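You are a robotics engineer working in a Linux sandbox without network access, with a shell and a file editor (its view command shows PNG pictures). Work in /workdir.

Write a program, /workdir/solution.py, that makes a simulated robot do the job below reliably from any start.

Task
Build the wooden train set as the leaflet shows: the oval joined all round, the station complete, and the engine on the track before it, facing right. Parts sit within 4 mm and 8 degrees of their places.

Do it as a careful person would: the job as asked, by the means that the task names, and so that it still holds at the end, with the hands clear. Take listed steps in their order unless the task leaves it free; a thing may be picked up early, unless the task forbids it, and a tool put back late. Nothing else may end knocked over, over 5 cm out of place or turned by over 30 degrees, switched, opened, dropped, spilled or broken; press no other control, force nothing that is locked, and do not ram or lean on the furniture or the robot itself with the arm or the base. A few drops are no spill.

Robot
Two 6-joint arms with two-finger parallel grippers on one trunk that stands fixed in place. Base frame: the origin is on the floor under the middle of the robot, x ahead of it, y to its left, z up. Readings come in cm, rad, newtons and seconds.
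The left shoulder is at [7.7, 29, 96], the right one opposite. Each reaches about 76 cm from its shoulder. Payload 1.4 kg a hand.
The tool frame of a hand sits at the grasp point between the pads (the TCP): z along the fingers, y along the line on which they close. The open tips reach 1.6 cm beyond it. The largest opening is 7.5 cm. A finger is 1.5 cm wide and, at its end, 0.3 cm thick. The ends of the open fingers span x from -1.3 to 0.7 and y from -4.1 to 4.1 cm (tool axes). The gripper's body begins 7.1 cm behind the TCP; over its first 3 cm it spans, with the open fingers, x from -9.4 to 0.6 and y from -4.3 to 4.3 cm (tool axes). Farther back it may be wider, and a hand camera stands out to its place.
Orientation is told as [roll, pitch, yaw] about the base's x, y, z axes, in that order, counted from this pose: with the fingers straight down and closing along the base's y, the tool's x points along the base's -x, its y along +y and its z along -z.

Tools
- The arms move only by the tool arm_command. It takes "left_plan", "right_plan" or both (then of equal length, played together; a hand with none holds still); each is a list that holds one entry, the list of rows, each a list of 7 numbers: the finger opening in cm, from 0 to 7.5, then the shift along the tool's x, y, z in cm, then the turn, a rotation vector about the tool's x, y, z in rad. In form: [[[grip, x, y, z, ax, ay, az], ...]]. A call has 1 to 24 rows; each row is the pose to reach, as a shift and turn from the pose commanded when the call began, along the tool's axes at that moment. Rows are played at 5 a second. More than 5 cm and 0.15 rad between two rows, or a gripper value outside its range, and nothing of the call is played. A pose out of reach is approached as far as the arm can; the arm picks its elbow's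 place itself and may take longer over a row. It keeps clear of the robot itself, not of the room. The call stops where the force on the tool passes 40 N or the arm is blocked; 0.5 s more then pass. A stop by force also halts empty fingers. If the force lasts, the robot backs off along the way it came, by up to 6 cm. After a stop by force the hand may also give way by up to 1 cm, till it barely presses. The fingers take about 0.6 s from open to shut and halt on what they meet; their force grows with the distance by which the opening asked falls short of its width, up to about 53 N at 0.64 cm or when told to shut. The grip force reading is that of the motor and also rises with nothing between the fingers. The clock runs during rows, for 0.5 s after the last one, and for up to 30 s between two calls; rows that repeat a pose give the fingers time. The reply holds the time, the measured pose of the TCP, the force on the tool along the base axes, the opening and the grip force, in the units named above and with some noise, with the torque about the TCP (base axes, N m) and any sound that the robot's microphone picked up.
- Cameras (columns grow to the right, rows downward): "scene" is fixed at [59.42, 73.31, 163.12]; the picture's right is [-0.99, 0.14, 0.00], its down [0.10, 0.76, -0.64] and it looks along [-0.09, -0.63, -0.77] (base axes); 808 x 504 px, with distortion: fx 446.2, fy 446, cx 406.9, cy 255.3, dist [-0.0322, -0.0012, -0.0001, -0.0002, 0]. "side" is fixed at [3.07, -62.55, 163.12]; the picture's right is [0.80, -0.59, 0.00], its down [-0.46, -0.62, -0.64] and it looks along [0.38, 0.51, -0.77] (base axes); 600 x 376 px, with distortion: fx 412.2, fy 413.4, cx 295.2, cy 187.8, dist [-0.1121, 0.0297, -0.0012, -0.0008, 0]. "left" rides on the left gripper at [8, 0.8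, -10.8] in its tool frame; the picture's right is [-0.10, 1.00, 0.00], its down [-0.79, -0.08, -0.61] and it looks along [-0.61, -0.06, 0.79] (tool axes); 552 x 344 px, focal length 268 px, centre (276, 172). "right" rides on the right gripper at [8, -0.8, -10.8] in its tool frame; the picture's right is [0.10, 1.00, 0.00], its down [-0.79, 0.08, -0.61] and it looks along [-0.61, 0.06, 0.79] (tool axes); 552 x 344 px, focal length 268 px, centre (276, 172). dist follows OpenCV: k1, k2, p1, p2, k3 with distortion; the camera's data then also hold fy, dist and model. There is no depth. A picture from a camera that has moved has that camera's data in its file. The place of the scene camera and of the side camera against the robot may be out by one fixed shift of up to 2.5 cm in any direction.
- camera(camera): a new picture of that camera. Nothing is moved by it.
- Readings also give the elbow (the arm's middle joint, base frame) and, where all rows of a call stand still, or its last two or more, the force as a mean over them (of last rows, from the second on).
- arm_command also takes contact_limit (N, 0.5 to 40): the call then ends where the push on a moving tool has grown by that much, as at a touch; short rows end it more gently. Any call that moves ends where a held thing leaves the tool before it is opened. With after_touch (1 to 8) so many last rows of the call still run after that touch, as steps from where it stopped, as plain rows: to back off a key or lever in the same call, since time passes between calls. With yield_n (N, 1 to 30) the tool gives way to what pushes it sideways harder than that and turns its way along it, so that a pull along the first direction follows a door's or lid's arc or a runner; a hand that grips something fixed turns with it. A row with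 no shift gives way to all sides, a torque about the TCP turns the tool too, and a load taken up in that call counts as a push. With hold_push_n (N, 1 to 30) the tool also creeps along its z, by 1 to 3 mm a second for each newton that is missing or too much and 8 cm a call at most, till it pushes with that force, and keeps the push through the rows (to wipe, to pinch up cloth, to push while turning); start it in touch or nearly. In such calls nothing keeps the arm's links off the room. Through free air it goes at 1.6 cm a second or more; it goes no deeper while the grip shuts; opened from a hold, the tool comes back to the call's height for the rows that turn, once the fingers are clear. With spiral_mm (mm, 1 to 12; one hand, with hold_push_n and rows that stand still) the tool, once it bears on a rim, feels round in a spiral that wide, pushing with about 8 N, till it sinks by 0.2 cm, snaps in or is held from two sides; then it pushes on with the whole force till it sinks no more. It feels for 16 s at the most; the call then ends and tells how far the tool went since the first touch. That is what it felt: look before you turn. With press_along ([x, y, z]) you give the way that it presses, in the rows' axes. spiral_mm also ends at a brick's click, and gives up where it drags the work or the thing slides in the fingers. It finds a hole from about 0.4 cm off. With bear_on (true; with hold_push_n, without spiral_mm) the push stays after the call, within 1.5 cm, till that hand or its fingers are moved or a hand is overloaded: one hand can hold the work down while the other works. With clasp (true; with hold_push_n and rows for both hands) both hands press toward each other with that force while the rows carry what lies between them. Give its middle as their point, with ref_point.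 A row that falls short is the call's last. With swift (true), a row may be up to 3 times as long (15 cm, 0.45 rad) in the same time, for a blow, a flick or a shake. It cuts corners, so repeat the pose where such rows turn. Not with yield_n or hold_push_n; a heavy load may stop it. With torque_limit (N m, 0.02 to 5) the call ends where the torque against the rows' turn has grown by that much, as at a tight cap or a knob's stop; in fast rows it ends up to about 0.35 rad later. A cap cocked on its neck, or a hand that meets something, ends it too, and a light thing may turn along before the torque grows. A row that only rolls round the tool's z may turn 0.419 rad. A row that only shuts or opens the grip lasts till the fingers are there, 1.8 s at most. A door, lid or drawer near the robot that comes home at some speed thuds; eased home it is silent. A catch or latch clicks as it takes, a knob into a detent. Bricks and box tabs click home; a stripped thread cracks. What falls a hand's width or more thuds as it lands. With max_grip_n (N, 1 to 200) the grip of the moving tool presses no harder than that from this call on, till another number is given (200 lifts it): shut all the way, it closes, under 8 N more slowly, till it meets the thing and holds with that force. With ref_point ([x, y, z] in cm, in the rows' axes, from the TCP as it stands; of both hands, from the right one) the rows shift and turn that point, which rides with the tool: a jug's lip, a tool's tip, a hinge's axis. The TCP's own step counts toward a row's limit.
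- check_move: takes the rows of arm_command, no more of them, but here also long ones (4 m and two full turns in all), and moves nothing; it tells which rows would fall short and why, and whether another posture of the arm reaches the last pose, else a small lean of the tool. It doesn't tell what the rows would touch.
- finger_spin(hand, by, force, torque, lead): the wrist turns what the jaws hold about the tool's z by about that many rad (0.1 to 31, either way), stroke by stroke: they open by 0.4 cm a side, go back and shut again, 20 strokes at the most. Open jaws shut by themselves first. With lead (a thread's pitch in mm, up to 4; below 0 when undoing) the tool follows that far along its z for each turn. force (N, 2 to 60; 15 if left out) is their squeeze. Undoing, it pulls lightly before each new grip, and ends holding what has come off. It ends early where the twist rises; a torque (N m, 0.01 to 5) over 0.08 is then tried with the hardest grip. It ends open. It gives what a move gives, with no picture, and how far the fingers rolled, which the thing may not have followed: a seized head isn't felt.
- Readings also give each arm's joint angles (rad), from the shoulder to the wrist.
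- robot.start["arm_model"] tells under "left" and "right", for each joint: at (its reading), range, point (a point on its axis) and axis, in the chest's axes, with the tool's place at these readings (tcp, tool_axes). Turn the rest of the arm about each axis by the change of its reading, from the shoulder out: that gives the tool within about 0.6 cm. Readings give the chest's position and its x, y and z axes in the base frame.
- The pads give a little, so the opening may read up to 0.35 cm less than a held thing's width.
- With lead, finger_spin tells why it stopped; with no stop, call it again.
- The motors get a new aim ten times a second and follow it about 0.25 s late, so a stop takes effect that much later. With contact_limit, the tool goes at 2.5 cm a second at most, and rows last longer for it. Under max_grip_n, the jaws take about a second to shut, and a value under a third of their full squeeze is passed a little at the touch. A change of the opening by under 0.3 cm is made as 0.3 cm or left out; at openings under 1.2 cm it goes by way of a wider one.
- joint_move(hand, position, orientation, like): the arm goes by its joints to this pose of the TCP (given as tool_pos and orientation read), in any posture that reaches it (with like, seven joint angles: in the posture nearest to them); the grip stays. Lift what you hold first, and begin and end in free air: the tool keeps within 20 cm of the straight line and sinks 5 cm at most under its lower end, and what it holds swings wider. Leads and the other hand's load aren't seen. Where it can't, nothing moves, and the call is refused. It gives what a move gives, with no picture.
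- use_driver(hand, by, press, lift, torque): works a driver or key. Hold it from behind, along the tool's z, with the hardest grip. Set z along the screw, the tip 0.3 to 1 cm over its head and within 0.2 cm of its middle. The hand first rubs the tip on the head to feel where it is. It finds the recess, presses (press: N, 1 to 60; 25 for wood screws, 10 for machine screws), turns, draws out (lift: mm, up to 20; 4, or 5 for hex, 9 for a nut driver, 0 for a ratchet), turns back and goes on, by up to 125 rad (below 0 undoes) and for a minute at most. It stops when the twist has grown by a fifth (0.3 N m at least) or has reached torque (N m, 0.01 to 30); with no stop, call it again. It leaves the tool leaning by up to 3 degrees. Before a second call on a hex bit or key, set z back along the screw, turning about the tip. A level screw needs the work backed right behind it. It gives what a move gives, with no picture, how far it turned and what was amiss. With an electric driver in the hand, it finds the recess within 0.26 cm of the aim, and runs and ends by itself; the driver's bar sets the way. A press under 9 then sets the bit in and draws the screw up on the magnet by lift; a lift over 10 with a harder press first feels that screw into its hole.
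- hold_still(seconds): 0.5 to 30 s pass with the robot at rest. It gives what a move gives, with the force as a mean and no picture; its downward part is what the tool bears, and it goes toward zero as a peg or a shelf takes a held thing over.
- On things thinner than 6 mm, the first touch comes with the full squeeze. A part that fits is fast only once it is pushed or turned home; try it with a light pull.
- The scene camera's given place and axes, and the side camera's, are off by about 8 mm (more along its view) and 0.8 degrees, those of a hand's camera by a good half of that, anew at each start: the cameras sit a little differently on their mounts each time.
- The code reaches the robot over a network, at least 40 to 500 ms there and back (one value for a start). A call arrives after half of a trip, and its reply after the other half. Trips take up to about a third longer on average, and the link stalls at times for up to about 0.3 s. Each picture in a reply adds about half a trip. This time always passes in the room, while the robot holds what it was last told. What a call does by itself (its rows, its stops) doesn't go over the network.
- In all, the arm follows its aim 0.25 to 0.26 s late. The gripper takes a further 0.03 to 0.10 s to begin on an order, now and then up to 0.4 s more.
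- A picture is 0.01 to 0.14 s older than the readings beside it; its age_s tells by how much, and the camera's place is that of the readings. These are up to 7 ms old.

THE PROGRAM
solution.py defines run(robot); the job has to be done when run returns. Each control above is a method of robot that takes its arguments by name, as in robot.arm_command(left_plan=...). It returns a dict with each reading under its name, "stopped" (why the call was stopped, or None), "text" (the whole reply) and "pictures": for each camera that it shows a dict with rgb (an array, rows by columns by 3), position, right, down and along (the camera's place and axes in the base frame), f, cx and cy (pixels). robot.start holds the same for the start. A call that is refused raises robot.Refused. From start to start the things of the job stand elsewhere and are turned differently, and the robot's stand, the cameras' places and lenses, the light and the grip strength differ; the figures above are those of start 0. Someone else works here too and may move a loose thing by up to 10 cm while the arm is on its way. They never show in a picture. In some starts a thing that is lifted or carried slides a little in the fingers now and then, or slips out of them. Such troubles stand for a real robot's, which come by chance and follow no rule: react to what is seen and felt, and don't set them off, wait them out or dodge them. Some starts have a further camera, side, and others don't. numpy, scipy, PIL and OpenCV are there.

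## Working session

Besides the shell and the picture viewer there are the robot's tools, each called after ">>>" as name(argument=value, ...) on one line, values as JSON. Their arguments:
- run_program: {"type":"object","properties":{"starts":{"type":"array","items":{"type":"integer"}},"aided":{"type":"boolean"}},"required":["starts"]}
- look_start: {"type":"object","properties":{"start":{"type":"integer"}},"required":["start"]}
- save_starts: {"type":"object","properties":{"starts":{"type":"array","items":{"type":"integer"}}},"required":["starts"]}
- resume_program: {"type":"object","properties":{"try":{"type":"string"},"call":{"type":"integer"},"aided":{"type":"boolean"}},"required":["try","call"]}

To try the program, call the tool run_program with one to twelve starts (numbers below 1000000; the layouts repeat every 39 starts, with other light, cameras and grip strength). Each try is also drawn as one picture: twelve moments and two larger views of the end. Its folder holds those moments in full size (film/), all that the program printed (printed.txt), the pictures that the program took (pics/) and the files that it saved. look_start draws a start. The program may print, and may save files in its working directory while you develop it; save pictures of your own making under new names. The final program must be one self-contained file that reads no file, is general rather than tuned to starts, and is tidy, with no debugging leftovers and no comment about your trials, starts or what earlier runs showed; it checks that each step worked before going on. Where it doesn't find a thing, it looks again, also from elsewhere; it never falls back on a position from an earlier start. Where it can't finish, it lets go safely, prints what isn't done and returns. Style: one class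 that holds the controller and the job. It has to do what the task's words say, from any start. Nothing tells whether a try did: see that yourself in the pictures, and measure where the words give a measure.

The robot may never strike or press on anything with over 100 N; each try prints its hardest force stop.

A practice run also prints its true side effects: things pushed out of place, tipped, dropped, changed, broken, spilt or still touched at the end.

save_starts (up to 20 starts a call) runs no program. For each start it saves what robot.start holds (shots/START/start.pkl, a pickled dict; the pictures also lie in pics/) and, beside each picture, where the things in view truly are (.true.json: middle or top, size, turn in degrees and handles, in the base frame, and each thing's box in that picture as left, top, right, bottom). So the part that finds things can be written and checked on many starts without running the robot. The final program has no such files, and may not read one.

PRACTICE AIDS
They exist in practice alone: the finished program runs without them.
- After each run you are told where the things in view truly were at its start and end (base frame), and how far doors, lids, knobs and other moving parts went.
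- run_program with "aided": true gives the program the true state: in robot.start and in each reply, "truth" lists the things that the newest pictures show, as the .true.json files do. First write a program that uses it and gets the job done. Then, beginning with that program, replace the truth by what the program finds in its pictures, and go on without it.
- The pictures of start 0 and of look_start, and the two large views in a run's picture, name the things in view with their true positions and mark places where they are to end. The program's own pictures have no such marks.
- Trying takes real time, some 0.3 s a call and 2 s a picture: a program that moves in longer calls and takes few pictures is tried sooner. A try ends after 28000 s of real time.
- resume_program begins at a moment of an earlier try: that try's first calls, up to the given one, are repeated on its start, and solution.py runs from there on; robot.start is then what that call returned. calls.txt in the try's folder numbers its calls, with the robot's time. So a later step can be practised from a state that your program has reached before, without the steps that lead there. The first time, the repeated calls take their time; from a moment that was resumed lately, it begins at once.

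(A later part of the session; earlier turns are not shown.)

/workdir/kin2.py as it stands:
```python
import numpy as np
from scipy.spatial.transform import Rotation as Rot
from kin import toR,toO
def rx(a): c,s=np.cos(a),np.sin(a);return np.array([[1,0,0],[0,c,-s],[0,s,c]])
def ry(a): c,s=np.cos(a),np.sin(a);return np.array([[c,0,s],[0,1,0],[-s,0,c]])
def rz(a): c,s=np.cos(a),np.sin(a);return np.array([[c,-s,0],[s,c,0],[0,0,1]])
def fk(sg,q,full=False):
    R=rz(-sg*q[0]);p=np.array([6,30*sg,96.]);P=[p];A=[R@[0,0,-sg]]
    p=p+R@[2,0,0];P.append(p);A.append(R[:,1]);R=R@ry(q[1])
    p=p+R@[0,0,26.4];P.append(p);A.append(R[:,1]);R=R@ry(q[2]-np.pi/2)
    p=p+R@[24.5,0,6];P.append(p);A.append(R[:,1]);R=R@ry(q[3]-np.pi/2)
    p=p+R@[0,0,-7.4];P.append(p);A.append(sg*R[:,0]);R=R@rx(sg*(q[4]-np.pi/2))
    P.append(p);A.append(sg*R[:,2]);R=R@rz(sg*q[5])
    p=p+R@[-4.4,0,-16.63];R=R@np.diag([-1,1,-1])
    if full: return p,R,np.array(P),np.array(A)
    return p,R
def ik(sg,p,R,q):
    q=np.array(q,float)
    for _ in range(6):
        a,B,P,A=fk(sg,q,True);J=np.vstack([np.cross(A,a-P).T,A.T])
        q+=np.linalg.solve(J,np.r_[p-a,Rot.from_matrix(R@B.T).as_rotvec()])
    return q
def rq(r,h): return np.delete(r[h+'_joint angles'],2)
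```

View /workdir/v/a.png

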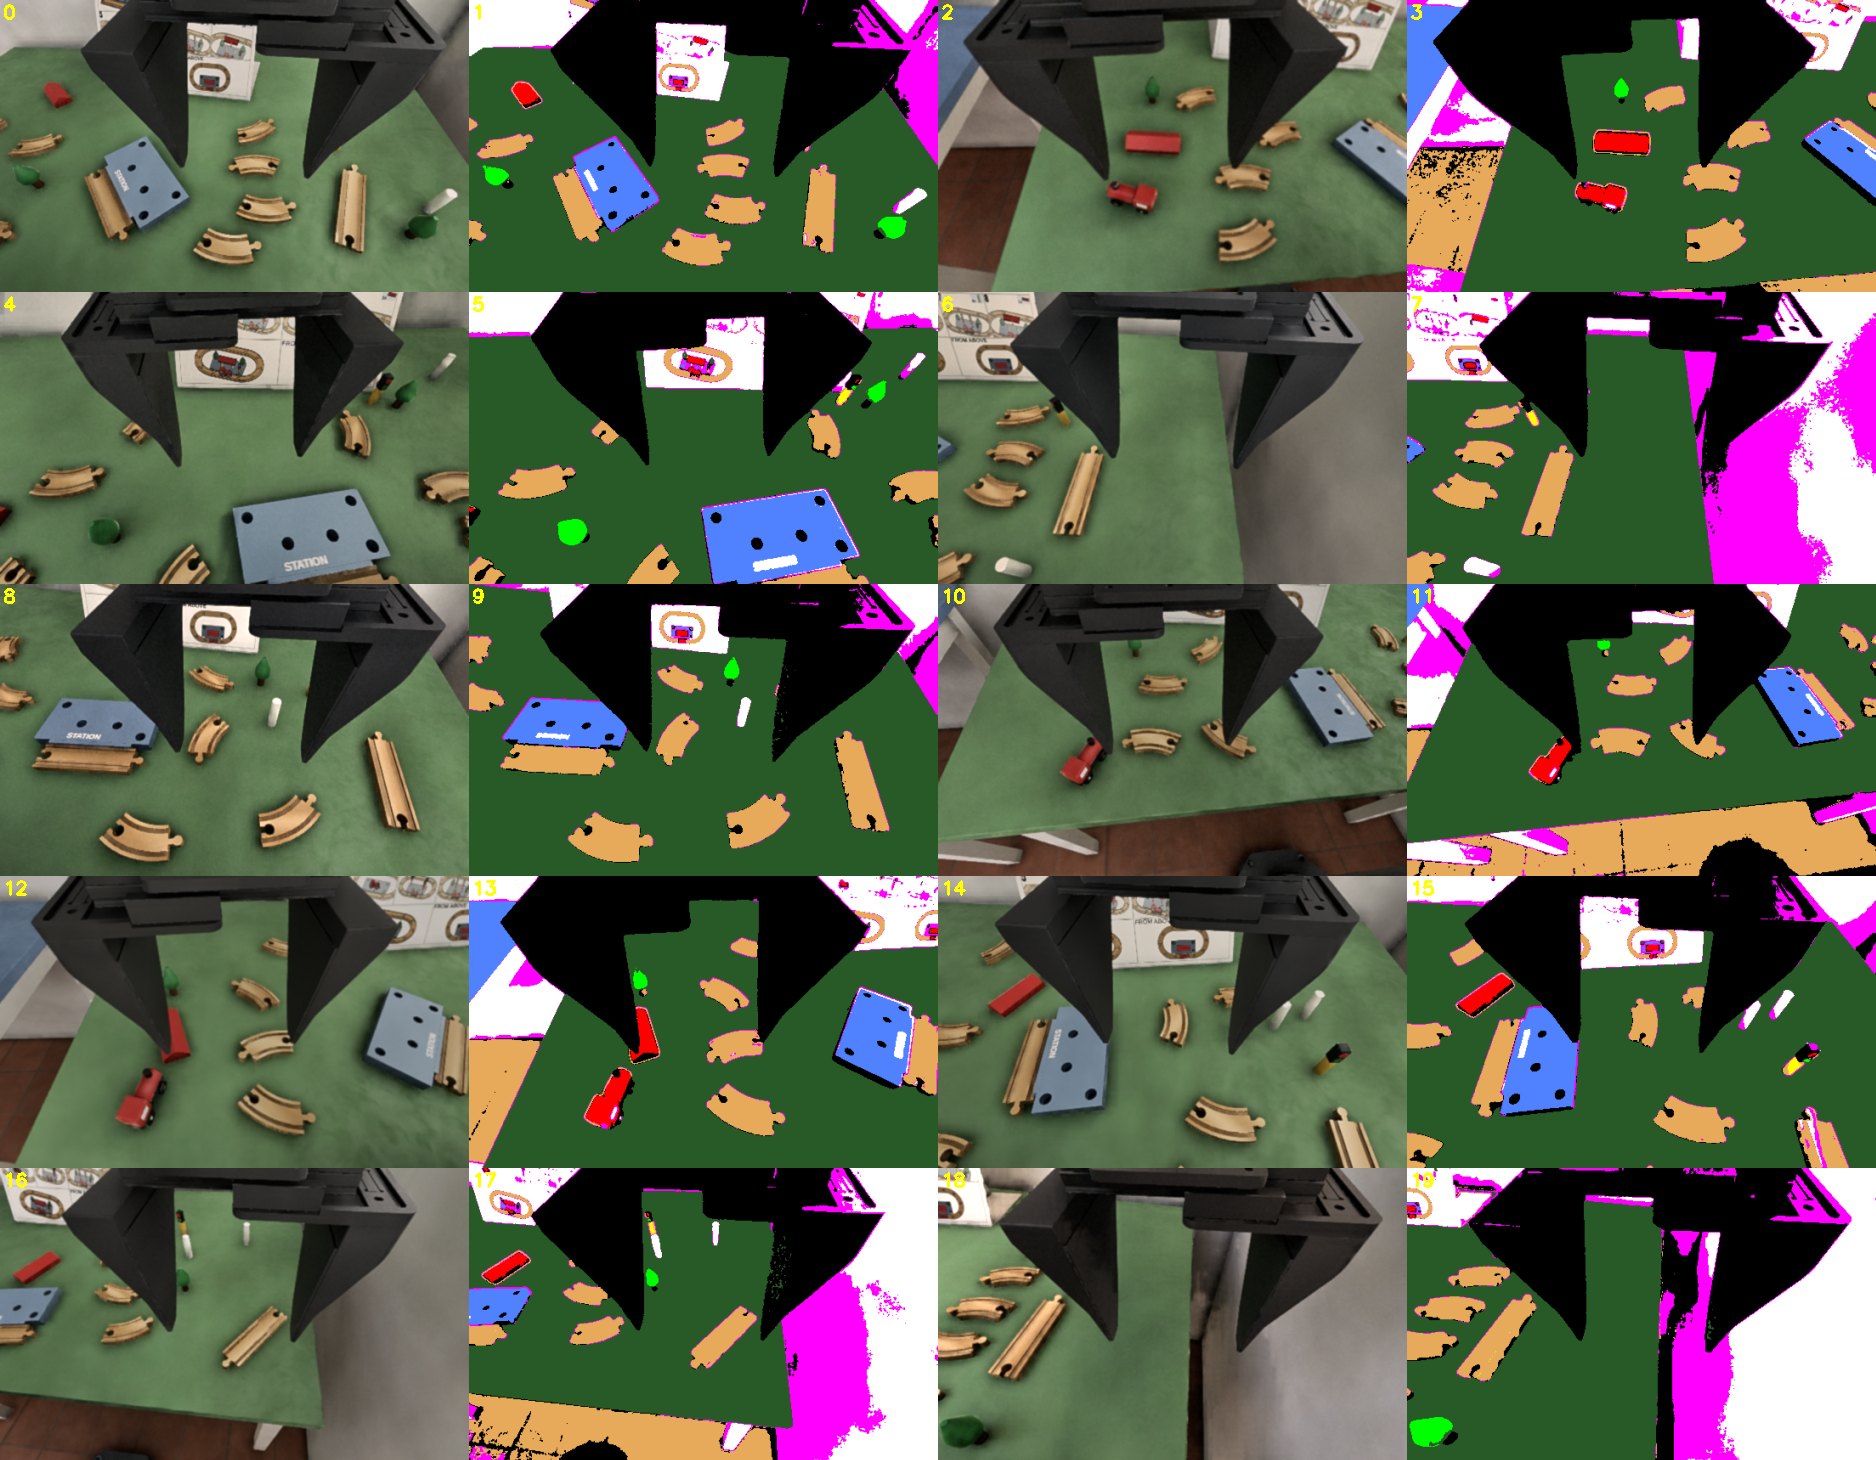

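```bash
cd /workdir && ls && wc -l src/*.py && cat build.py
```

```text
__pycache__
an1.py
an2.py
an3.py
an4.py
build.py
col.py
core.py
dev
dims.py
kin.py
kin2.py
mont.py
pics
rect.py
runs
shots
side.py
solution.py
src
start0
t1.py
tr.py
v
   89 src/10_head.py
   80 src/20_arm.py
  160 src/30_models.py
  224 src/40_vision.py
  553 total
import glob,sys,re
src=''.join(open(f).read() for f in sorted(glob.glob('/workdir/src/*.py')))
open('/workdir/core.py','w').write(src)
if len(sys.argv)>1:
    if sys.argv[1]=='final': open('/workdir/solution.py','w').write(src)
    else: open('/workdir/solution.py','w').write(src+'\n\n'+'\n\n'.join(open(f'/workdir/dev/{n}.py').read() for n in sys.argv[1:]))
```

```bash
cd /workdir && cat src/10_head.py src/20_arm.py
```

```text
"""Builds the wooden train set as its leaflet shows it.

The hand cameras fit models of the parts to the edges in their pictures. One Kalman filter holds
the places of all parts together with the errors of both arms and camera mounts, so every picture
also calibrates the robot. Each part is steered into its seat by sight and checked afterwards.

Lengths are in cm, angles in rad. The world frame is the base frame with z = 0 on the table top.
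Poses are 4 x 4 matrices. A twist is a turn about the origin of a pose and a shift, in world axes.
"""
from itertools import product
from types import SimpleNamespace as Record

import cv2
import numpy as np
from scipy.linalg import block_diag
from scipy.spatial import ConvexHull
from scipy.spatial.transform import Rotation

PI = np.pi


# ------------------------------------------------------------------------------------------ poses

def turn(axis, angle):
    """The pose that is turned about axis 0, 1 or 2; an array of angles gives an array of poses."""
    angle = np.asarray(angle, float)
    i, j = (axis + 1) % 3, (axis + 2) % 3
    pose = np.tile(np.eye(4), angle.shape + (1, 1))
    pose[..., i, i] = pose[..., j, j] = np.cos(angle)
    pose[..., j, i] = np.sin(angle)
    pose[..., i, j] = -np.sin(angle)
    return pose


def shift(x=0.0, y=0.0, z=0.0):
    vector = np.stack(np.broadcast_arrays(x, y, z), -1)
    pose = np.tile(np.eye(4), vector.shape[:-1] + (1, 1))
    pose[..., :3, 3] = vector
    return pose


def flat(x, y, yaw):
    return shift(x, y) @ turn(2, yaw)


def yaw_of(pose):
    return np.arctan2(pose[..., 1, 0], pose[..., 0, 0])


def wrap(angle, period=2 * PI):
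    return (angle + period / 2) % period - period / 2


def inverse(pose):
    return np.linalg.inv(pose)


def carry(pose, points):
    """Points given in the frame of a pose (or of each of many poses), in the frame outside."""
    return np.asarray(points) @ np.swapaxes(pose[..., :3, :3], -1, -2) + pose[..., None, :3, 3]


def nudge(pose, twist):
    moved = pose.copy()
    moved[:3, :3] = Rotation.from_rotvec(twist[:3]).as_matrix() @ pose[:3, :3]
    moved[:3, 3] += twist[3:]
    return moved


def twist_to(goal, pose):
    spin = Rotation.from_matrix(goal[:3, :3] @ pose[:3, :3].T).as_rotvec()
    return np.r_[spin, goal[:3, 3] - pose[:3, 3]]


def twists_about(axes, pivots, origin):
    """The twists at an origin (as columns) of unit turns about axes through pivots."""
    return np.vstack([axes.T, np.cross(axes, origin - pivots).T])


def frame_twists(pose, origin):
    """The twists at an origin of unit turns about and shifts along the axes of a pose."""
    axes = pose[:3, :3]
    return np.hstack([twists_about(axes.T, pose[:3, 3], origin), np.vstack([0 * axes, axes])])


def variances(*sigmas):
    return np.diag(np.hstack(sigmas) ** 2)


# ------------------------------------------------------------------------------------------- arms

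TABLE_HEIGHT = 74.0
SIDES = {"left": 1, "right": -1}
DOWN = np.diag([-1.0, 1.0, -1.0, 1.0])
SHOULDER = np.array([6.0, 30.0, 96.0 - TABLE_HEIGHT])
SHOULDER_OFFSET, UPPER_ARM, FOREARM, WRIST = 2.0, 26.4, (24.5, 6.0), 7.4
HAND = (4.4, 16.63)
JOINT_LOW = np.array([-2.4, -1.45, 0.42, -1.48, 0.15, -2.0])
JOINT_HIGH = np.array([2.4, 1.95, 2.98, 1.48, 2.99, 2.0])
LINK_MASSES = np.array([1.5, 1.0, 0.45, 0.9])
DEAD_BAND = np.array([0.004, 0.009, 0.007, 0.006, 0.006, 0.005])
JOINT_NOISE = np.array([0.0022, 0.0008, 0.0008, 0.0008, 0.0015, 0.0015])
TIP, FULL_OPENING = 1.6, 7.5

# An arm's errors: joint offsets, sag per unit of load, twists of its base and its camera mount.
OFFSETS, SAG, BASE, MOUNT = slice(0, 6), slice(6, 12), slice(12, 18), slice(18, 24)
ERROR_MEAN = np.r_[np.zeros(6), 0, 0.0005, 0.0005, 0.01, 0.016, 0, np.zeros(12)]
ERROR_SIGMA = np.r_[[0.025] * 6, 1e-6, 0.001, 0.0015, 0.006, 0.008, 1e-6,
                    0.012, 0.012, 0.005, 0.3, 0.3, 0.6, [0.008] * 3, [1.2] * 3]


def links(side, joints):
    """The frames after each joint and that of the tool, for one set of joint angles or many."""
    q = np.moveaxis(np.asarray(joints, float), -1, 0)
    frames = [shift(*SHOULDER * [1, side, 1]) @ turn(2, -side * q[0])]
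    for step in (shift(SHOULDER_OFFSET) @ turn(1, q[1]),
                 shift(z=UPPER_ARM) @ turn(1, q[2] - PI / 2),
                 shift(FOREARM[0], 0, FOREARM[1]) @ turn(1, q[3] - PI / 2),
                 shift(z=-WRIST) @ turn(0, side * (q[4] - PI / 2)),
                 turn(2, side * q[5]),
                 shift(-HAND[0], 0, -HAND[1]) @ DOWN):
        frames.append(frames[-1] @ step)
    return frames


def joint_axes(side, frames):
    """The axis of each joint and a point on it."""
    columns, signs = (2, 1, 1, 1, 0, 2), (-side, 1, 1, 1, side, side)
    axes = [sign * frame[:3, column] for frame, column, sign in zip(frames, columns, signs)]
    return np.array(axes), np.array([frame[:3, 3] for frame in frames[:6]])


def joint_loads(side, joints):
    """The torque of the arm's weight on each joint, in N m."""
    frames = links(side, joints)
    axes, pivots = joint_axes(side, frames)
    centres = np.array([pivots[1:3].mean(0), pivots[2:4].mean(0), pivots[4],
                        pivots[4] + 8 * frames[6][:3, 2]])
    weights = np.outer(LINK_MASSES, [0, 0, -0.0981])
    beyond = [np.array([1, 2, 3, 5]) >= joint for joint in range(6)]
    return np.array([np.cross(centres[borne] - pivot, weights[borne]).sum(0) @ axis
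                     for axis, pivot, borne in zip(axes, pivots, beyond)])


def solve_joints(side, tool):
    """The joint angles, elbow up, for a pose of the tool or many; NaN where it is out of reach."""
    wrist = carry(tool, [[-HAND[0], 0, -HAND[1]]])[..., 0, :] - SHOULDER * [1, side, 1]
    azimuth = np.arctan2(wrist[..., 1], wrist[..., 0])
    local = turn(2, -azimuth) @ tool @ DOWN
    pitch = np.arctan2(local[..., 0, 2], local[..., 2, 2])
    lean = -np.arcsin(np.clip(local[..., 1, 2], -1, 1))
    roll = np.arctan2(local[..., 1, 0], local[..., 1, 1])
    out = np.hypot(wrist[..., 0], wrist[..., 1]) - SHOULDER_OFFSET + WRIST * np.sin(pitch)
    up = wrist[..., 2] + WRIST * np.cos(pitch)
    forearm = np.hypot(*FOREARM)
    cosine = (out ** 2 + up ** 2 - UPPER_ARM ** 2 - forearm ** 2) / (2 * UPPER_ARM * forearm)
    bend = np.arccos(np.where(abs(cosine) <= 1, cosine, np.nan))
    shoulder = np.arctan2(out, up) - np.arctan2(forearm * np.sin(bend),
                                                UPPER_ARM + forearm * np.cos(bend))
    elbow = bend + np.arctan2(FOREARM[1], FOREARM[0])
    return np.stack([-side * azimuth, shoulder, elbow, wrap(pitch - shoulder - elbow + PI),
                     PI / 2 + side * lean, side * roll], -1)


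def joint_room(joints):
    """How far the joints are from the nearest of their limits; negative beyond one."""
    return np.nan_to_num(np.minimum(joints - JOINT_LOW, JOINT_HIGH - joints).min(-1), nan=-1.0)
```

```bash
cd /workdir && cat src/30_models.py src/40_vision.py
```

```text
# ------------------------------------------------------------------------------ shapes of the parts

WOOD, BLUE, RED, WHITE, YELLOW, BLACK, LEAF, BARK, CLOTH = range(9)
# For each paint: a mix of red, green and blue that is higher on it than around it, its least value.
PAINT_MIX = np.array([[1, 0, 0], [0, 0, 1], [1, -1, 0], [0.5, 0, 0.5], [1, 0, -1],
                      [-0.2, -0.7, -0.1], [-1.7, 1.3, 0], [1.2, -1.2, 0]], np.float32)
PAINT_LEAST = np.array([95, 90, 25, 115, 50, -65, 18, 8])
CLOTH_COLOUR = np.array([90, 115, 78], np.float32)

TRACK_TOP, TRACK_WIDTH, HALF_STRAIGHT, RADIUS, HALF_BEND = 1.2, 4.0, 7.2, 10.0, PI / 8
JOINT_CENTRE, PEG, NECK, SOCKET, SLOT, END_GAP = 1.15, 0.577, 0.32, 0.7, 0.42, 0.02
RAILS = ((-2.0, 1), (-1.6, -1), (-1.0, 1), (1.0, -1), (1.6, 1), (2.0, -1))
PLATFORM_TOP, PLATFORM, LEDGE = 1.8, (9.2, 2.6, 11.6), 6.5
HOLE, HOLE_DEPTH = 0.8, 1.2
POST_HOLES, TREE_HOLES, SIGNAL_HOLE = ((-3, 6), (3, 6)), ((-7.5, 10), (7.5, 10)), (7.5, 4)
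RED_LAMP = np.array([0, -0.75, 6.3])


def solid(paint, points):
    """A convex body: its corners and the planes that bound it."""
    hull = ConvexHull(points)
    return Record(paint=paint, points=hull.points[hull.vertices],
                  planes=np.unique(hull.equations.round(5), axis=0))


def block(paint, xs, ys, zs, bevel=0.0):
    corners = np.array(list(product(xs, ys, zs)), float)
    inward = bevel * np.sign(corners.mean(0) - corners)
    return solid(paint, np.vstack([corners + inward * (1 - axis) for axis in np.eye(3)]))


def lathe(paint, profile, pose=np.eye(4)):
    """A body of revolution about the z axis of a pose, from pairs of radius and height."""
    angles = np.arange(20) * PI / 10
    return solid(paint, carry(pose, [(1.008 * radius * np.cos(a), 1.008 * radius * np.sin(a), z)
                                     for radius, z in profile for a in angles]))


def line(start, end):
    """Samples of an edge that has the face on its left: x, y and the outward normal."""
    start, span = np.array(start, float), np.subtract(end, start)
    length = np.linalg.norm(span)
    count = max(1, round(length / 0.22) - 1)
    points = start + np.outer(np.arange(1, count + 1) / (count + 1), span)
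    return np.c_[points, np.tile([span[1] / length, -span[0] / length], (count, 1))]


def arc(centre, radius, first, last):
    angles = np.linspace(first, last, round(abs(last - first) * radius / 0.22) + 1)[1:-1]
    radial = np.c_[np.cos(angles), np.sin(angles)]
    return np.c_[centre + radius * radial, np.sign(last - first) * radial]


def lay(samples, pose, height):
    """Edge samples in the plane z = height of a pose: point and outward normal, both in space."""
    return np.c_[carry(pose, np.c_[samples[:, :2], np.full(len(samples), height)]),
                 samples[:, 2:] @ pose[:3, :2].T]


def along_track(kind, distance):
    """The pose on the centre line of a piece of track at a distance from its middle."""
    if kind == "curve":
        return shift(y=RADIUS) @ turn(2, distance / RADIUS) @ shift(y=-RADIUS)
    return shift(distance)


def track_end(kind, sign):
    """The peg end (sign 1) or the socket end (sign -1) of a piece of track."""
    return along_track(kind, sign * (RADIUS * HALF_BEND if kind == "curve" else HALF_STRAIGHT))


def track_edges(kind):
    if kind == "curve":
        rails = [arc((0, RADIUS), RADIUS - y, -PI / 2 - way * HALF_BEND, -PI / 2 + way * HALF_BEND)
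                 for y, way in RAILS]
    else:
        rails = [line((-way * HALF_STRAIGHT, y), (way * HALF_STRAIGHT, y)) for y, way in RAILS]
    edges = [lay(np.vstack(rails), np.eye(4), TRACK_TOP)]
    for sign, radius, half in ((1, PEG, NECK), (-1, SOCKET, SLOT)):
        spans = ((-2, -1.6), (-1, -half), (half, 1), (1.6, 2))
        faces = [line(*[(-sign * END_GAP, y) for y in span[::sign]]) for span in spans]
        sides = [line(*[(x, side * half) for x in (0, 0.6)[::-side * sign]]) for side in (-1, 1)]
        head = arc((JOINT_CENTRE, 0), radius, -2.5 * sign, 2.5 * sign)
        edges.append(lay(np.vstack(faces + sides + [head]), track_end(kind, sign), TRACK_TOP))
    return np.vstack(edges)


def track_solids(kind):
    count = 3 if kind == "curve" else 1
    half = RADIUS * HALF_BEND if kind == "curve" else HALF_STRAIGHT
    section = list(product([0], (-2, 2), (0, TRACK_TOP)))
    cuts = carry(along_track(kind, np.linspace(-half, half, 2 * count + 1)), section)
    peg = carry(track_end(kind, 1), [(x, side * y, z) for x, y in ((0, NECK), (1.2, PEG), (1.7, 0.2))
                                     for side in (-1, 1) for z in (0, TRACK_TOP)])
    bodies = [cuts[2 * i:2 * i + 3].reshape(-1, 3) for i in range(count)]
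    return [solid(WOOD, points) for points in bodies + [peg]]


def platform_edges():
    half, front, back = PLATFORM
    corners = [(LEDGE, 2), (LEDGE, front), (half, front), (half, back), (-half, back),
               (-half, front), (-LEDGE, front), (-LEDGE, 2)]
    rims = [arc(hole, HOLE, 2 * PI, 0) for hole in POST_HOLES + TREE_HOLES + (SIGNAL_HOLE,)]
    sides = [line(*pair) for pair in zip(corners, corners[1:])]
    return lay(np.vstack(rims + sides), np.eye(4), PLATFORM_TOP)


def model(solids, key, count=1, period=2 * PI, edges=()):
    """A kind of part: its bodies, the paint to look for, how many the set has, the turn after
    which it looks the same, and the edges of its top faces if these are fitted, not its outline."""
    points = np.vstack([body.points for body in solids])
    return Record(solids=solids, key=key, count=count, period=period, points=points,
                  centre=(points.min(0) + points.max(0)) / 2,
                  edges=np.vstack([np.c_[samples, np.full(len(samples), paint)]
                                   for paint, samples in edges]) if edges else None)


def dowel(paint, height):
    return lathe(paint, ((0.65, 0), (0.75, 0.1), (0.75, height - 0.1), (0.65, height)))


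def engine_solids():
    wheels = [lathe(BLACK, ((1.0, -0.2), (1.0, 0.2)), shift(x, y, 1.0) @ turn(0, PI / 2))
              for x, y in product((-2.1, 2.1), (-1.3, 1.3))]
    return wheels + [block(BLACK, (-3.5, 3.5), (-1.0, 1.0), (0.7, 2.2)),
                     block(RED, (-3.6, -0.7), (-1.35, 1.35), (2.2, 5.0), 0.15),
                     lathe(RED, ((1.1, -0.6), (1.1, 3.6)), shift(z=3.2) @ turn(1, PI / 2)),
                     lathe(BLACK, ((0.48, 4.1), (0.48, 5.3)), shift(2.6))]


MODELS = {
    "station": model(track_solids("straight")
                     + [block(BLUE, (-PLATFORM[0], PLATFORM[0]), PLATFORM[1:], (0, PLATFORM_TOP)),
                        block(BLUE, (-LEDGE, LEDGE), (2, PLATFORM[1]), (0, PLATFORM_TOP))], BLUE,
                     edges=((WOOD, track_edges("straight")), (BLUE, platform_edges()))),
    "straight": model(track_solids("straight"), WOOD, edges=((WOOD, track_edges("straight")),)),
    "curve": model(track_solids("curve"), WOOD, 8, edges=((WOOD, track_edges("curve")),)),
    "roof": model([solid(RED, [(x, y, z) for x in (-4.8, 4.8) for y, z in
                               ((-2.1, 0), (-2.1, 1.2), (0, 2.6), (2.1, 1.2), (2.1, 0))])],
                  RED, period=PI),
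    "engine": model(engine_solids(), RED),
    "signal": model([dowel(YELLOW, 4.5), block(BLACK, (-0.75, 0.75), (-0.75, 0.75), (4.4, 7), 0.1)],
                    YELLOW, period=PI / 2),
    "post": model([dowel(WHITE, 6.0)], WHITE, 2, period=0),
    "tree": model([dowel(BARK, 2.5),
                   lathe(LEAF, ((1.2, 2.4), (1.6, 3.0), (1.55, 3.8), (1.1, 5.0), (0.3, 6.6)))],
                  LEAF, 2, period=0),
}

# Sections of a finger from its tip up: z in the tool's frame, its span in x, its thickness.
FINGER = ((1.6, -0.45, 0.55, 0.3), (0.0, -1.5, 0.6, 0.7), (-1.5, -2.6, 0.65, 1.5),
          (-4.0, -5.0, 0.7, 4.0))


def finger_solids(opening):
    return [solid(BLACK, [(x, side * (opening / 2 + y), z) for z, back, front, thickness in pair
                          for x in (back, front) for y in (0, thickness)])
            for side in (-1, 1) for pair in zip(FINGER, FINGER[1:])]


# --------------------------------------------------------------------------------------- pictures

def cloth_colour(rgb):
    """The usual colour of the table's green cloth in a picture, or None if it shows too little."""
    pixels = cv2.blur(rgb, (5, 5))[::3, ::3].reshape(-1, 3).astype(np.float32)
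    green = (pixels[:, 1] > 1.1 * pixels[:, [0, 2]].max(1)) & (pixels[:, 1] > 25)
    return np.median(pixels[green], 0) if green.mean() > 0.1 else None


def paint_labels(colour):
    """The paint of each pixel of a picture that is balanced on the cloth; -1 for none."""
    red, green, blue = cv2.split(colour + 6)
    warm, cold = np.log(red / green), np.log(blue / green)
    rules = {
        RED: (warm > 0.55) & (cold > -0.25) & (red > 60),
        YELLOW: (warm > 0) & (warm < 0.5) & (cold < -0.74) & (red > 90),
        WOOD: (warm > 0.02) & (warm < 0.55) & (cold < -0.22) & (red > 50),
        BLUE: (cold > 0.05) & (warm < -0.02) & (green > 65),
        WHITE: (abs(warm - 0.04) < 0.16) & (cold > -0.2) & (green > 120),
        LEAF: (warm < -0.46) & (green > 45),
        CLOTH: (warm < -0.1) & (cold < -0.18) & (green > 30),
        BLACK: green < 70,
    }
    return np.select(list(rules.values()), list(rules), -1).astype(np.int8)


def project(view, points):
    local = (points - view.pose[:3, 3]) @ view.pose[:3, :3]
    return view.focal * local[..., :2] / np.maximum(local[..., 2:], 0.5) + view.centre


def rays(view, pixels):
    """Directions through pixels, scaled to a depth of 1."""
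    local = np.c_[(np.atleast_2d(pixels) - view.centre) / view.focal, np.ones(np.size(pixels) // 2)]
    return local @ view.pose[:3, :3].T


def depth(view, points):
    return (points - view.pose[:3, 3]) @ view.pose[:3, 2]


def at_height(view, pixel, height):
    """Where the ray through a pixel comes down to a height."""
    ray, eye = rays(view, pixel)[0], view.pose[:3, 3]
    return eye + ray * (height - eye[2]) / min(ray[2], -0.05)


def lookup(image, pixels, outside):
    """The values of an image at pixels."""
    column, row = np.moveaxis(np.rint(pixels).astype(int), -1, 0)
    inside = (column > 1) & (row > 1) & (column < image.shape[1] - 2) & (row < image.shape[0] - 2)
    return np.where(inside, image[row * inside, column * inside], outside)


def entry_depths(view, solids, pose, pixels):
    """For each pixel and each solid, the depth at which the ray enters it, or infinity."""
    planes = np.vstack([body.planes for body in solids])
    starts = np.cumsum([0] + [len(body.planes) for body in solids[:-1]])
    eye = carry(inverse(pose), [view.pose[:3, 3]])[0]
    rate = rays(view, pixels) @ pose[:3, :3] @ planes[:, :3].T
    crossing = -(planes[:, :3] @ eye + planes[:, 3]) / np.where(rate == 0, 1e-9, rate)
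    enter = np.maximum.reduceat(np.where(rate < 0, crossing, -np.inf), starts, 1)
    leave = np.minimum.reduceat(np.where(rate >= 0, crossing, np.inf), starts, 1)
    return np.where((enter < leave) & (enter > 0), enter, np.inf)


def fill(canvas, pixels, value):
    hull = cv2.convexHull(np.rint(np.clip(pixels, -3000, 3000) * 8).astype(np.int32))
    cv2.fillConvexPoly(canvas, hull, value, shift=3)


def grow(mask, pixels):
    return cv2.dilate(mask.astype(np.uint8), np.ones((2 * pixels + 1,) * 2, np.uint8)) > 0


def cover(view, solids, pose):
    """The mask of the pixels that solids cover."""
    canvas = np.zeros(view.labels.shape, np.uint8)
    for body in solids:
        fill(canvas, project(view, carry(pose, body.points)), 1)
    return canvas > 0


def outline(view, solids, pose):
    """Points on the outlines of solids where a change of paint shows; their normals and paints."""
    found = []
    for index, body in enumerate(solids):
        points = carry(pose, body.points)
        pixels = project(view, points)
        ring = cv2.convexHull(pixels.astype(np.float32), returnPoints=False).ravel()
        ring = np.r_[ring, ring[0]]
        spans = np.diff(pixels[ring], axis=0)
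        lengths = np.linalg.norm(spans, axis=1) + 1e-9
        ends = np.cumsum(lengths)
        marks = np.arange(1.0, ends[-1], max(2.0, ends[-1] / 140))
        side = np.searchsorted(ends, marks)
        rest = ((ends[side] - marks) / lengths[side])[:, None]
        found.append(np.c_[rest * points[ring[side]] + (1 - rest) * points[ring[side + 1]],
                           spans[side][:, ::-1] * [1, -1] / lengths[side, None],
                           np.full(len(side), index)])
    found = np.vstack(found)
    points, normals, owners = found[:, :3], found[:, 3:5], found[:, 5].astype(int)
    paints = np.array([body.paint for body in solids])
    if len(solids) > 1:
        pixels, others = project(view, points), owners[:, None] != np.arange(len(solids))
        before = entry_depths(view, solids, pose, pixels) < depth(view, points)[:, None] - 0.04
        beside = np.isfinite(entry_depths(view, solids, pose, pixels + 1.5 * normals))
        keep = ~(others & (before | beside & (paints == paints[owners, None]))).any(1)
        points, normals, owners = points[keep], normals[keep], owners[keep]
    return points, normals, paints[owners]


def model_edges(view, shape, pose):
    """Points on the edges that a model shows, their outward normals in the picture and paints."""
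    if shape.edges is None:
        return outline(view, shape.solids, pose)
    edges = shape.edges[::1 + int(depth(view, pose[:3, 3]) > 28)]
    points = carry(pose, edges[:, :3])
    tangents = np.cross([0, 0, 1], edges[:, 3:6]) @ pose[:3, :3].T
    pixels = project(view, points)
    normals = (project(view, points + 0.01 * tangents) - pixels)[:, ::-1] * [-1, 1]
    normals /= np.linalg.norm(normals, axis=1, keepdims=True) + 1e-12
    keep = entry_depths(view, shape.solids[-2:], pose, pixels).min(1) > depth(view, points) - 0.25
    return points[keep], normals[keep], edges[keep, 6].astype(int)


def in_sight(view, points, others):
    """Which points are in the picture and not behind the gripper or others (solids and pose)."""
    pixels, depths = project(view, points), depth(view, points)
    seen = ~lookup(view.hidden, pixels, True) & (depths > 3)
    for solids, pose in others:
        if seen.any():
            seen[seen] = entry_depths(view, solids, pose, pixels[seen]).min(1) > depths[seen] - 0.25
    return seen


def find_edges(view, pixels, normals, paints, reach):
    """Along each normal, how far off the paint ends in the picture; NaN where it does not."""
    steps = np.arange(-np.ceil(reach) - 3, np.ceil(reach) + 3.1, 0.5)
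    grid = (pixels[:, None] + steps[:, None] * normals[:, None]).astype(np.float32)
    aside = (0.8 * normals[:, None, ::-1] * [1, -1]).astype(np.float32)
    colours = sum(cv2.remap(view.colour, grid + k * aside, None, cv2.INTER_LINEAR,
                            borderMode=cv2.BORDER_REPLICATE) for k in (-1, 0, 1)) / 3
    level = np.einsum("nsc,nc->ns", colours, PAINT_MIX[paints])
    slope = level[:, 2:-4] - level[:, 4:-2]
    before, here, after = slope[:, :-2], slope[:, 1:-1], slope[:, 2:]
    offsets = steps[4:-4]
    peaks = ((here >= before) & (here > after) & (here > 4.5) & (abs(offsets) <= reach)
             & (level[:, 1:-7] > PAINT_LEAST[paints, None]))
    merit = np.where(peaks, np.sqrt(abs(here)) * np.exp(-0.7 * (offsets / reach) ** 2), 0)
    best = np.arange(len(pixels)), merit.argmax(1)
    bend = np.minimum(before[best] - 2 * here[best] + after[best], -1e-6)
    fine = offsets[best[1]] + 0.25 * (before[best] - after[best]) / bend
    return np.where(merit[best] > 0, fine, np.nan)


def edge_motion(view, points, normals, origin):
    """How far edges move along their normals in the picture for unit twists at an origin."""
    pull = np.c_[normals * view.focal, -((project(view, points) - view.centre) * normals).sum(1)]
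    pull = pull @ view.pose[:3, :3].T / depth(view, points)[:, None]
    return np.c_[np.cross(points - origin, pull), pull]


def fit_model(view, shape, expected, spread, others=(), start=None, reach=4.0):
    """Lays a model on the edges in a picture, given its expected pose and that twist's covariance.

    Gives the pose, what the edges alone say about it (information and pull, for twists from the
    expected pose), the share of the edges in sight and the share of those that were found."""
    pose = expected if start is None else start
    prior = np.linalg.inv(block_diag(spread, 0.2 ** 2))
    swell = 0.0
    for reach in np.maximum(reach * np.array([1, 0.8, 0.55, 0.35, 0.2]), 1.6):
        points, normals, paints = model_edges(view, shape, pose)
        seen = in_sight(view, points, others)
        if seen.sum() < 12:
            return None
        points, normals, paints = points[seen], normals[seen], paints[seen]
        offsets = find_edges(view, project(view, points), normals, paints, reach)
        found = np.isfinite(offsets)
        if found.sum() < 8:
            return Record(pose=pose, sight=seen.mean(), quality=0.0, matches=0, surprise=0.0)
        motion = np.c_[edge_motion(view, points, normals, pose[:3, 3]), np.ones(len(points))][found]
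        here = np.r_[twist_to(pose, expected), 0]
        wanted = offsets[found] + motion @ here
        twist = np.r_[here[:6], swell]
        for scale in np.maximum(reach * np.array([0.5, 0.3, 0.2, 0.15]), 0.3):
            weights = 1 / (1 + ((wanted - motion @ twist) / scale) ** 2) ** 2 / 0.45 ** 2
            information = motion.T @ (weights[:, None] * motion)
            pull = motion.T @ (weights * wanted)
            twist = np.linalg.solve(information + prior, pull + 0 * twist)
        pose, swell = nudge(expected, twist[:6]), twist[6]
    matches = (abs(wanted - motion @ twist) < 0.7).sum()
    share = information[:6, 6] / (information[6, 6] + prior[6, 6])
    return Record(pose=pose, information=information[:6, :6] - np.outer(share, information[6, :6]),
                  pull=pull[:6] - share * pull[6], sight=seen.mean(), matches=matches,
                  quality=matches / len(points), surprise=twist[:6] @ prior[:6, :6] @ twist[:6])


def match_template(view, shape, pose, mask, reach):
    """Slides the key paint of a model over a mask of that paint, by up to reach pixels.

    Gives how well they overlap at best and the pose, at the same height, for that place."""
    bodies = sorted(shape.solids, key=lambda body: -depth(view, carry(pose, body.points)).mean())
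    corners = project(view, carry(pose, shape.points))
    low = np.floor(corners.min(0)).astype(int) - 4
    size = np.ceil(corners.max(0)).astype(int) + 5 - low
    if size.max() > 500:
        return 0.0, pose
    canvas = np.zeros(size[::-1], np.uint8)
    for body in bodies:
        fill(canvas, project(view, carry(pose, body.points)) - low, int(body.paint == shape.key))
    window = np.array([[1, 0, reach - low[0]], [0, 1, reach - low[1]]], np.float32)
    painted, clear = (cv2.warpAffine(image.astype(np.uint8), window, tuple(size + 2 * reach),
                                     flags=cv2.INTER_NEAREST) for image in (mask, ~view.hidden))
    common, around, visible = (
        cv2.matchTemplate(image, template.astype(np.uint8), cv2.TM_CCORR)
        for image, template in ((painted, canvas), (painted, grow(canvas, 3)), (clear, canvas)))
    overlap = common / (0.85 * visible + 0.15 * canvas.sum() + around - common + 1)
    row, column = np.unravel_index(overlap.argmax(), overlap.shape)
    centre = carry(pose, [shape.centre])[0]
    moved = at_height(view, project(view, centre) + [column - reach, row - reach], centre[2])
    return overlap.max(), shift(*moved - centre) @ pose
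```

```bash
cd /workdir && cat mont.py tr.py t1.py && cat solution.py | head -80 && ls runs dev v | head -80
```

```text
import cv2,numpy as np
def mont(ims,n,path='v/a.png',s=1,label=True):
    out=[]
    for i,im in enumerate(ims):
        im=np.ascontiguousarray(im)
        if s!=1: im=cv2.resize(im,None,fx=s,fy=s,interpolation=cv2.INTER_CUBIC if s>1 else cv2.INTER_AREA)
        else: im=im.copy()
        if label: cv2.putText(im,str(i if label is True else label[i]),(3,18),0,0.6,(255,255,0),2)
        out.append(im)
    while len(out)%n: out.append(out[0]*0)
    cv2.imwrite('/workdir/'+path,np.vstack([np.hstack(out[i:i+n]) for i in range(0,len(out),n)])[:,:,::-1])
def plot(panels,path='v/a.png',W=1500,H=170,xs=None):
    out=[];cols=[(0,0,255),(255,100,0),(0,160,0),(200,0,200),(0,0,0),(0,180,180)]
    for k,ser in enumerate(panels):
        im=np.full((H,W,3),255,np.uint8);lo=min(np.nanmin(s) for s in ser);hi=max(np.nanmax(s) for s in ser)+1e-9
        for f in (0,.25,.5,.75,1):
            y=int(H-10-f*(H-20));cv2.line(im,(50,y),(W,y),(220,220,220));cv2.putText(im,'%.3g'%(lo+f*(hi-lo)),(0,y+4),0,.4,(0,0,0))
        for s,c in zip(ser,cols):
            x=np.arange(len(s)) if xs is None else np.array(xs[k]);x=(x-x.min())/(np.ptp(x)+1e-9)
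            P=np.c_[55+x*(W-65),H-10-(np.array(s)-lo)/(hi-lo)*(H-20)].astype(np.int32)
            if xs is None: cv2.polylines(im,[P],False,c,1,cv2.LINE_AA)
            for p in P: cv2.circle(im,tuple(map(int,p)),2,c,-1)
        out.append(im)
    cv2.imwrite('/workdir/'+path,np.vstack(out)[:,:,::-1])
import json,glob,numpy as np
def truth(s):
    T=[]
    for f in sorted(glob.glob(f'/workdir/shots/{s}/pics/*.true.json')):
        for t in json.load(open(f))['things']:
            if not any(t['name']==u['name'] and np.allclose(t['centre'],u['centre']) for u in T): T.append(t)
    return T
from core import *
import pickle
from mont import *
q=np.array([.3,.5,1.5,.7,1.3,.4])
for sd in(1,-1): print(solve_joints(sd,links(sd,q)[6])-q, joint_loads(sd,q))
pal=np.array([[230,170,90],[80,130,255],[255,0,0],[255,255,255],[255,255,0],[0,0,0],[0,255,0],[120,60,0],[40,90,40],[255,0,255]],'u1')
ims=[]
for s in (2,3,5,8,12,17,23,30,34,38):
    d=pickle.load(open(f'shots/{s}/start.pkl','rb'))
    rgb=d['pictures']['right' if s%2==0 else 'left']['rgb']
    col=cv2.GaussianBlur(rgb.astype('f4'),(0,0),.6)*CLOTH_COLOUR/cloth_colour(rgb)
    ims+=[np.clip(col,0,255).astype('u1')[::-1,::-1],pal[paint_labels(col)][::-1,::-1]]
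mont(ims,4,s=.85)
import numpy as np, pickle, time, os, sys
sys.path.insert(0,'/workdir')
from kin2 import *
def run(robot):
    log=[]
    def jm(h,p,o,cams=()):
        try:
            r=robot.joint_move(hand=h,position=list(map(float,p)),orientation=list(map(float,o)))
        except robot.Refused as e:
            print('refused',h,p,o,e);return False
        snap(r,cams)
    def snap(r,cams):
        if cams:
            r['pictures']={c:robot.camera(camera=c)['pictures'][c] for c in cams}; log.append(r)
    def grip(h,w,cams):
        snap(robot.arm_command(**{h+'_plan':[[[w,0,0,0,0,0,0]]*3]}),cams)
    jm('left',[36,8,90],[0,0,0])
    jm('right',[36,-14,96],[0,-0.7,1.57],['right','scene'])
    jm('left',[36,8,90],[0,0,-1.57],['right','scene'])
    jm('left',[36,8,90],[0,0,0.7],['right','scene'])
    jm('left',[36,8,90],[0,0,-0.8],['right','scene'])
    jm('right',[36,-24,98],[0,-0.9,1.57],['right','scene'])
    jm('left',[36,8,90],[0,0,0.0],['right','scene'])
    jm('right',[28,-42,96],[0,0,0])
    jm('left',[36,8,88],[0,0,0])
    for w in (7.5,6,4,2,0,7.5): grip('left',w,['left'])
    jm('left',[50,20,95],[0,-.6,0],['left'])
    jm('left',[60,24,88],[0,-.7,0],['left'])
    jm('left',[60,24,88],[0,-.9,0],['left'])
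    pickle.dump(log,open('log.pkl','wb'))
dev:

runs:
003_start8
004_start0
005_start0
006_start0
007_start0
007_start33
008_start8

v:
a.png
b.png
```

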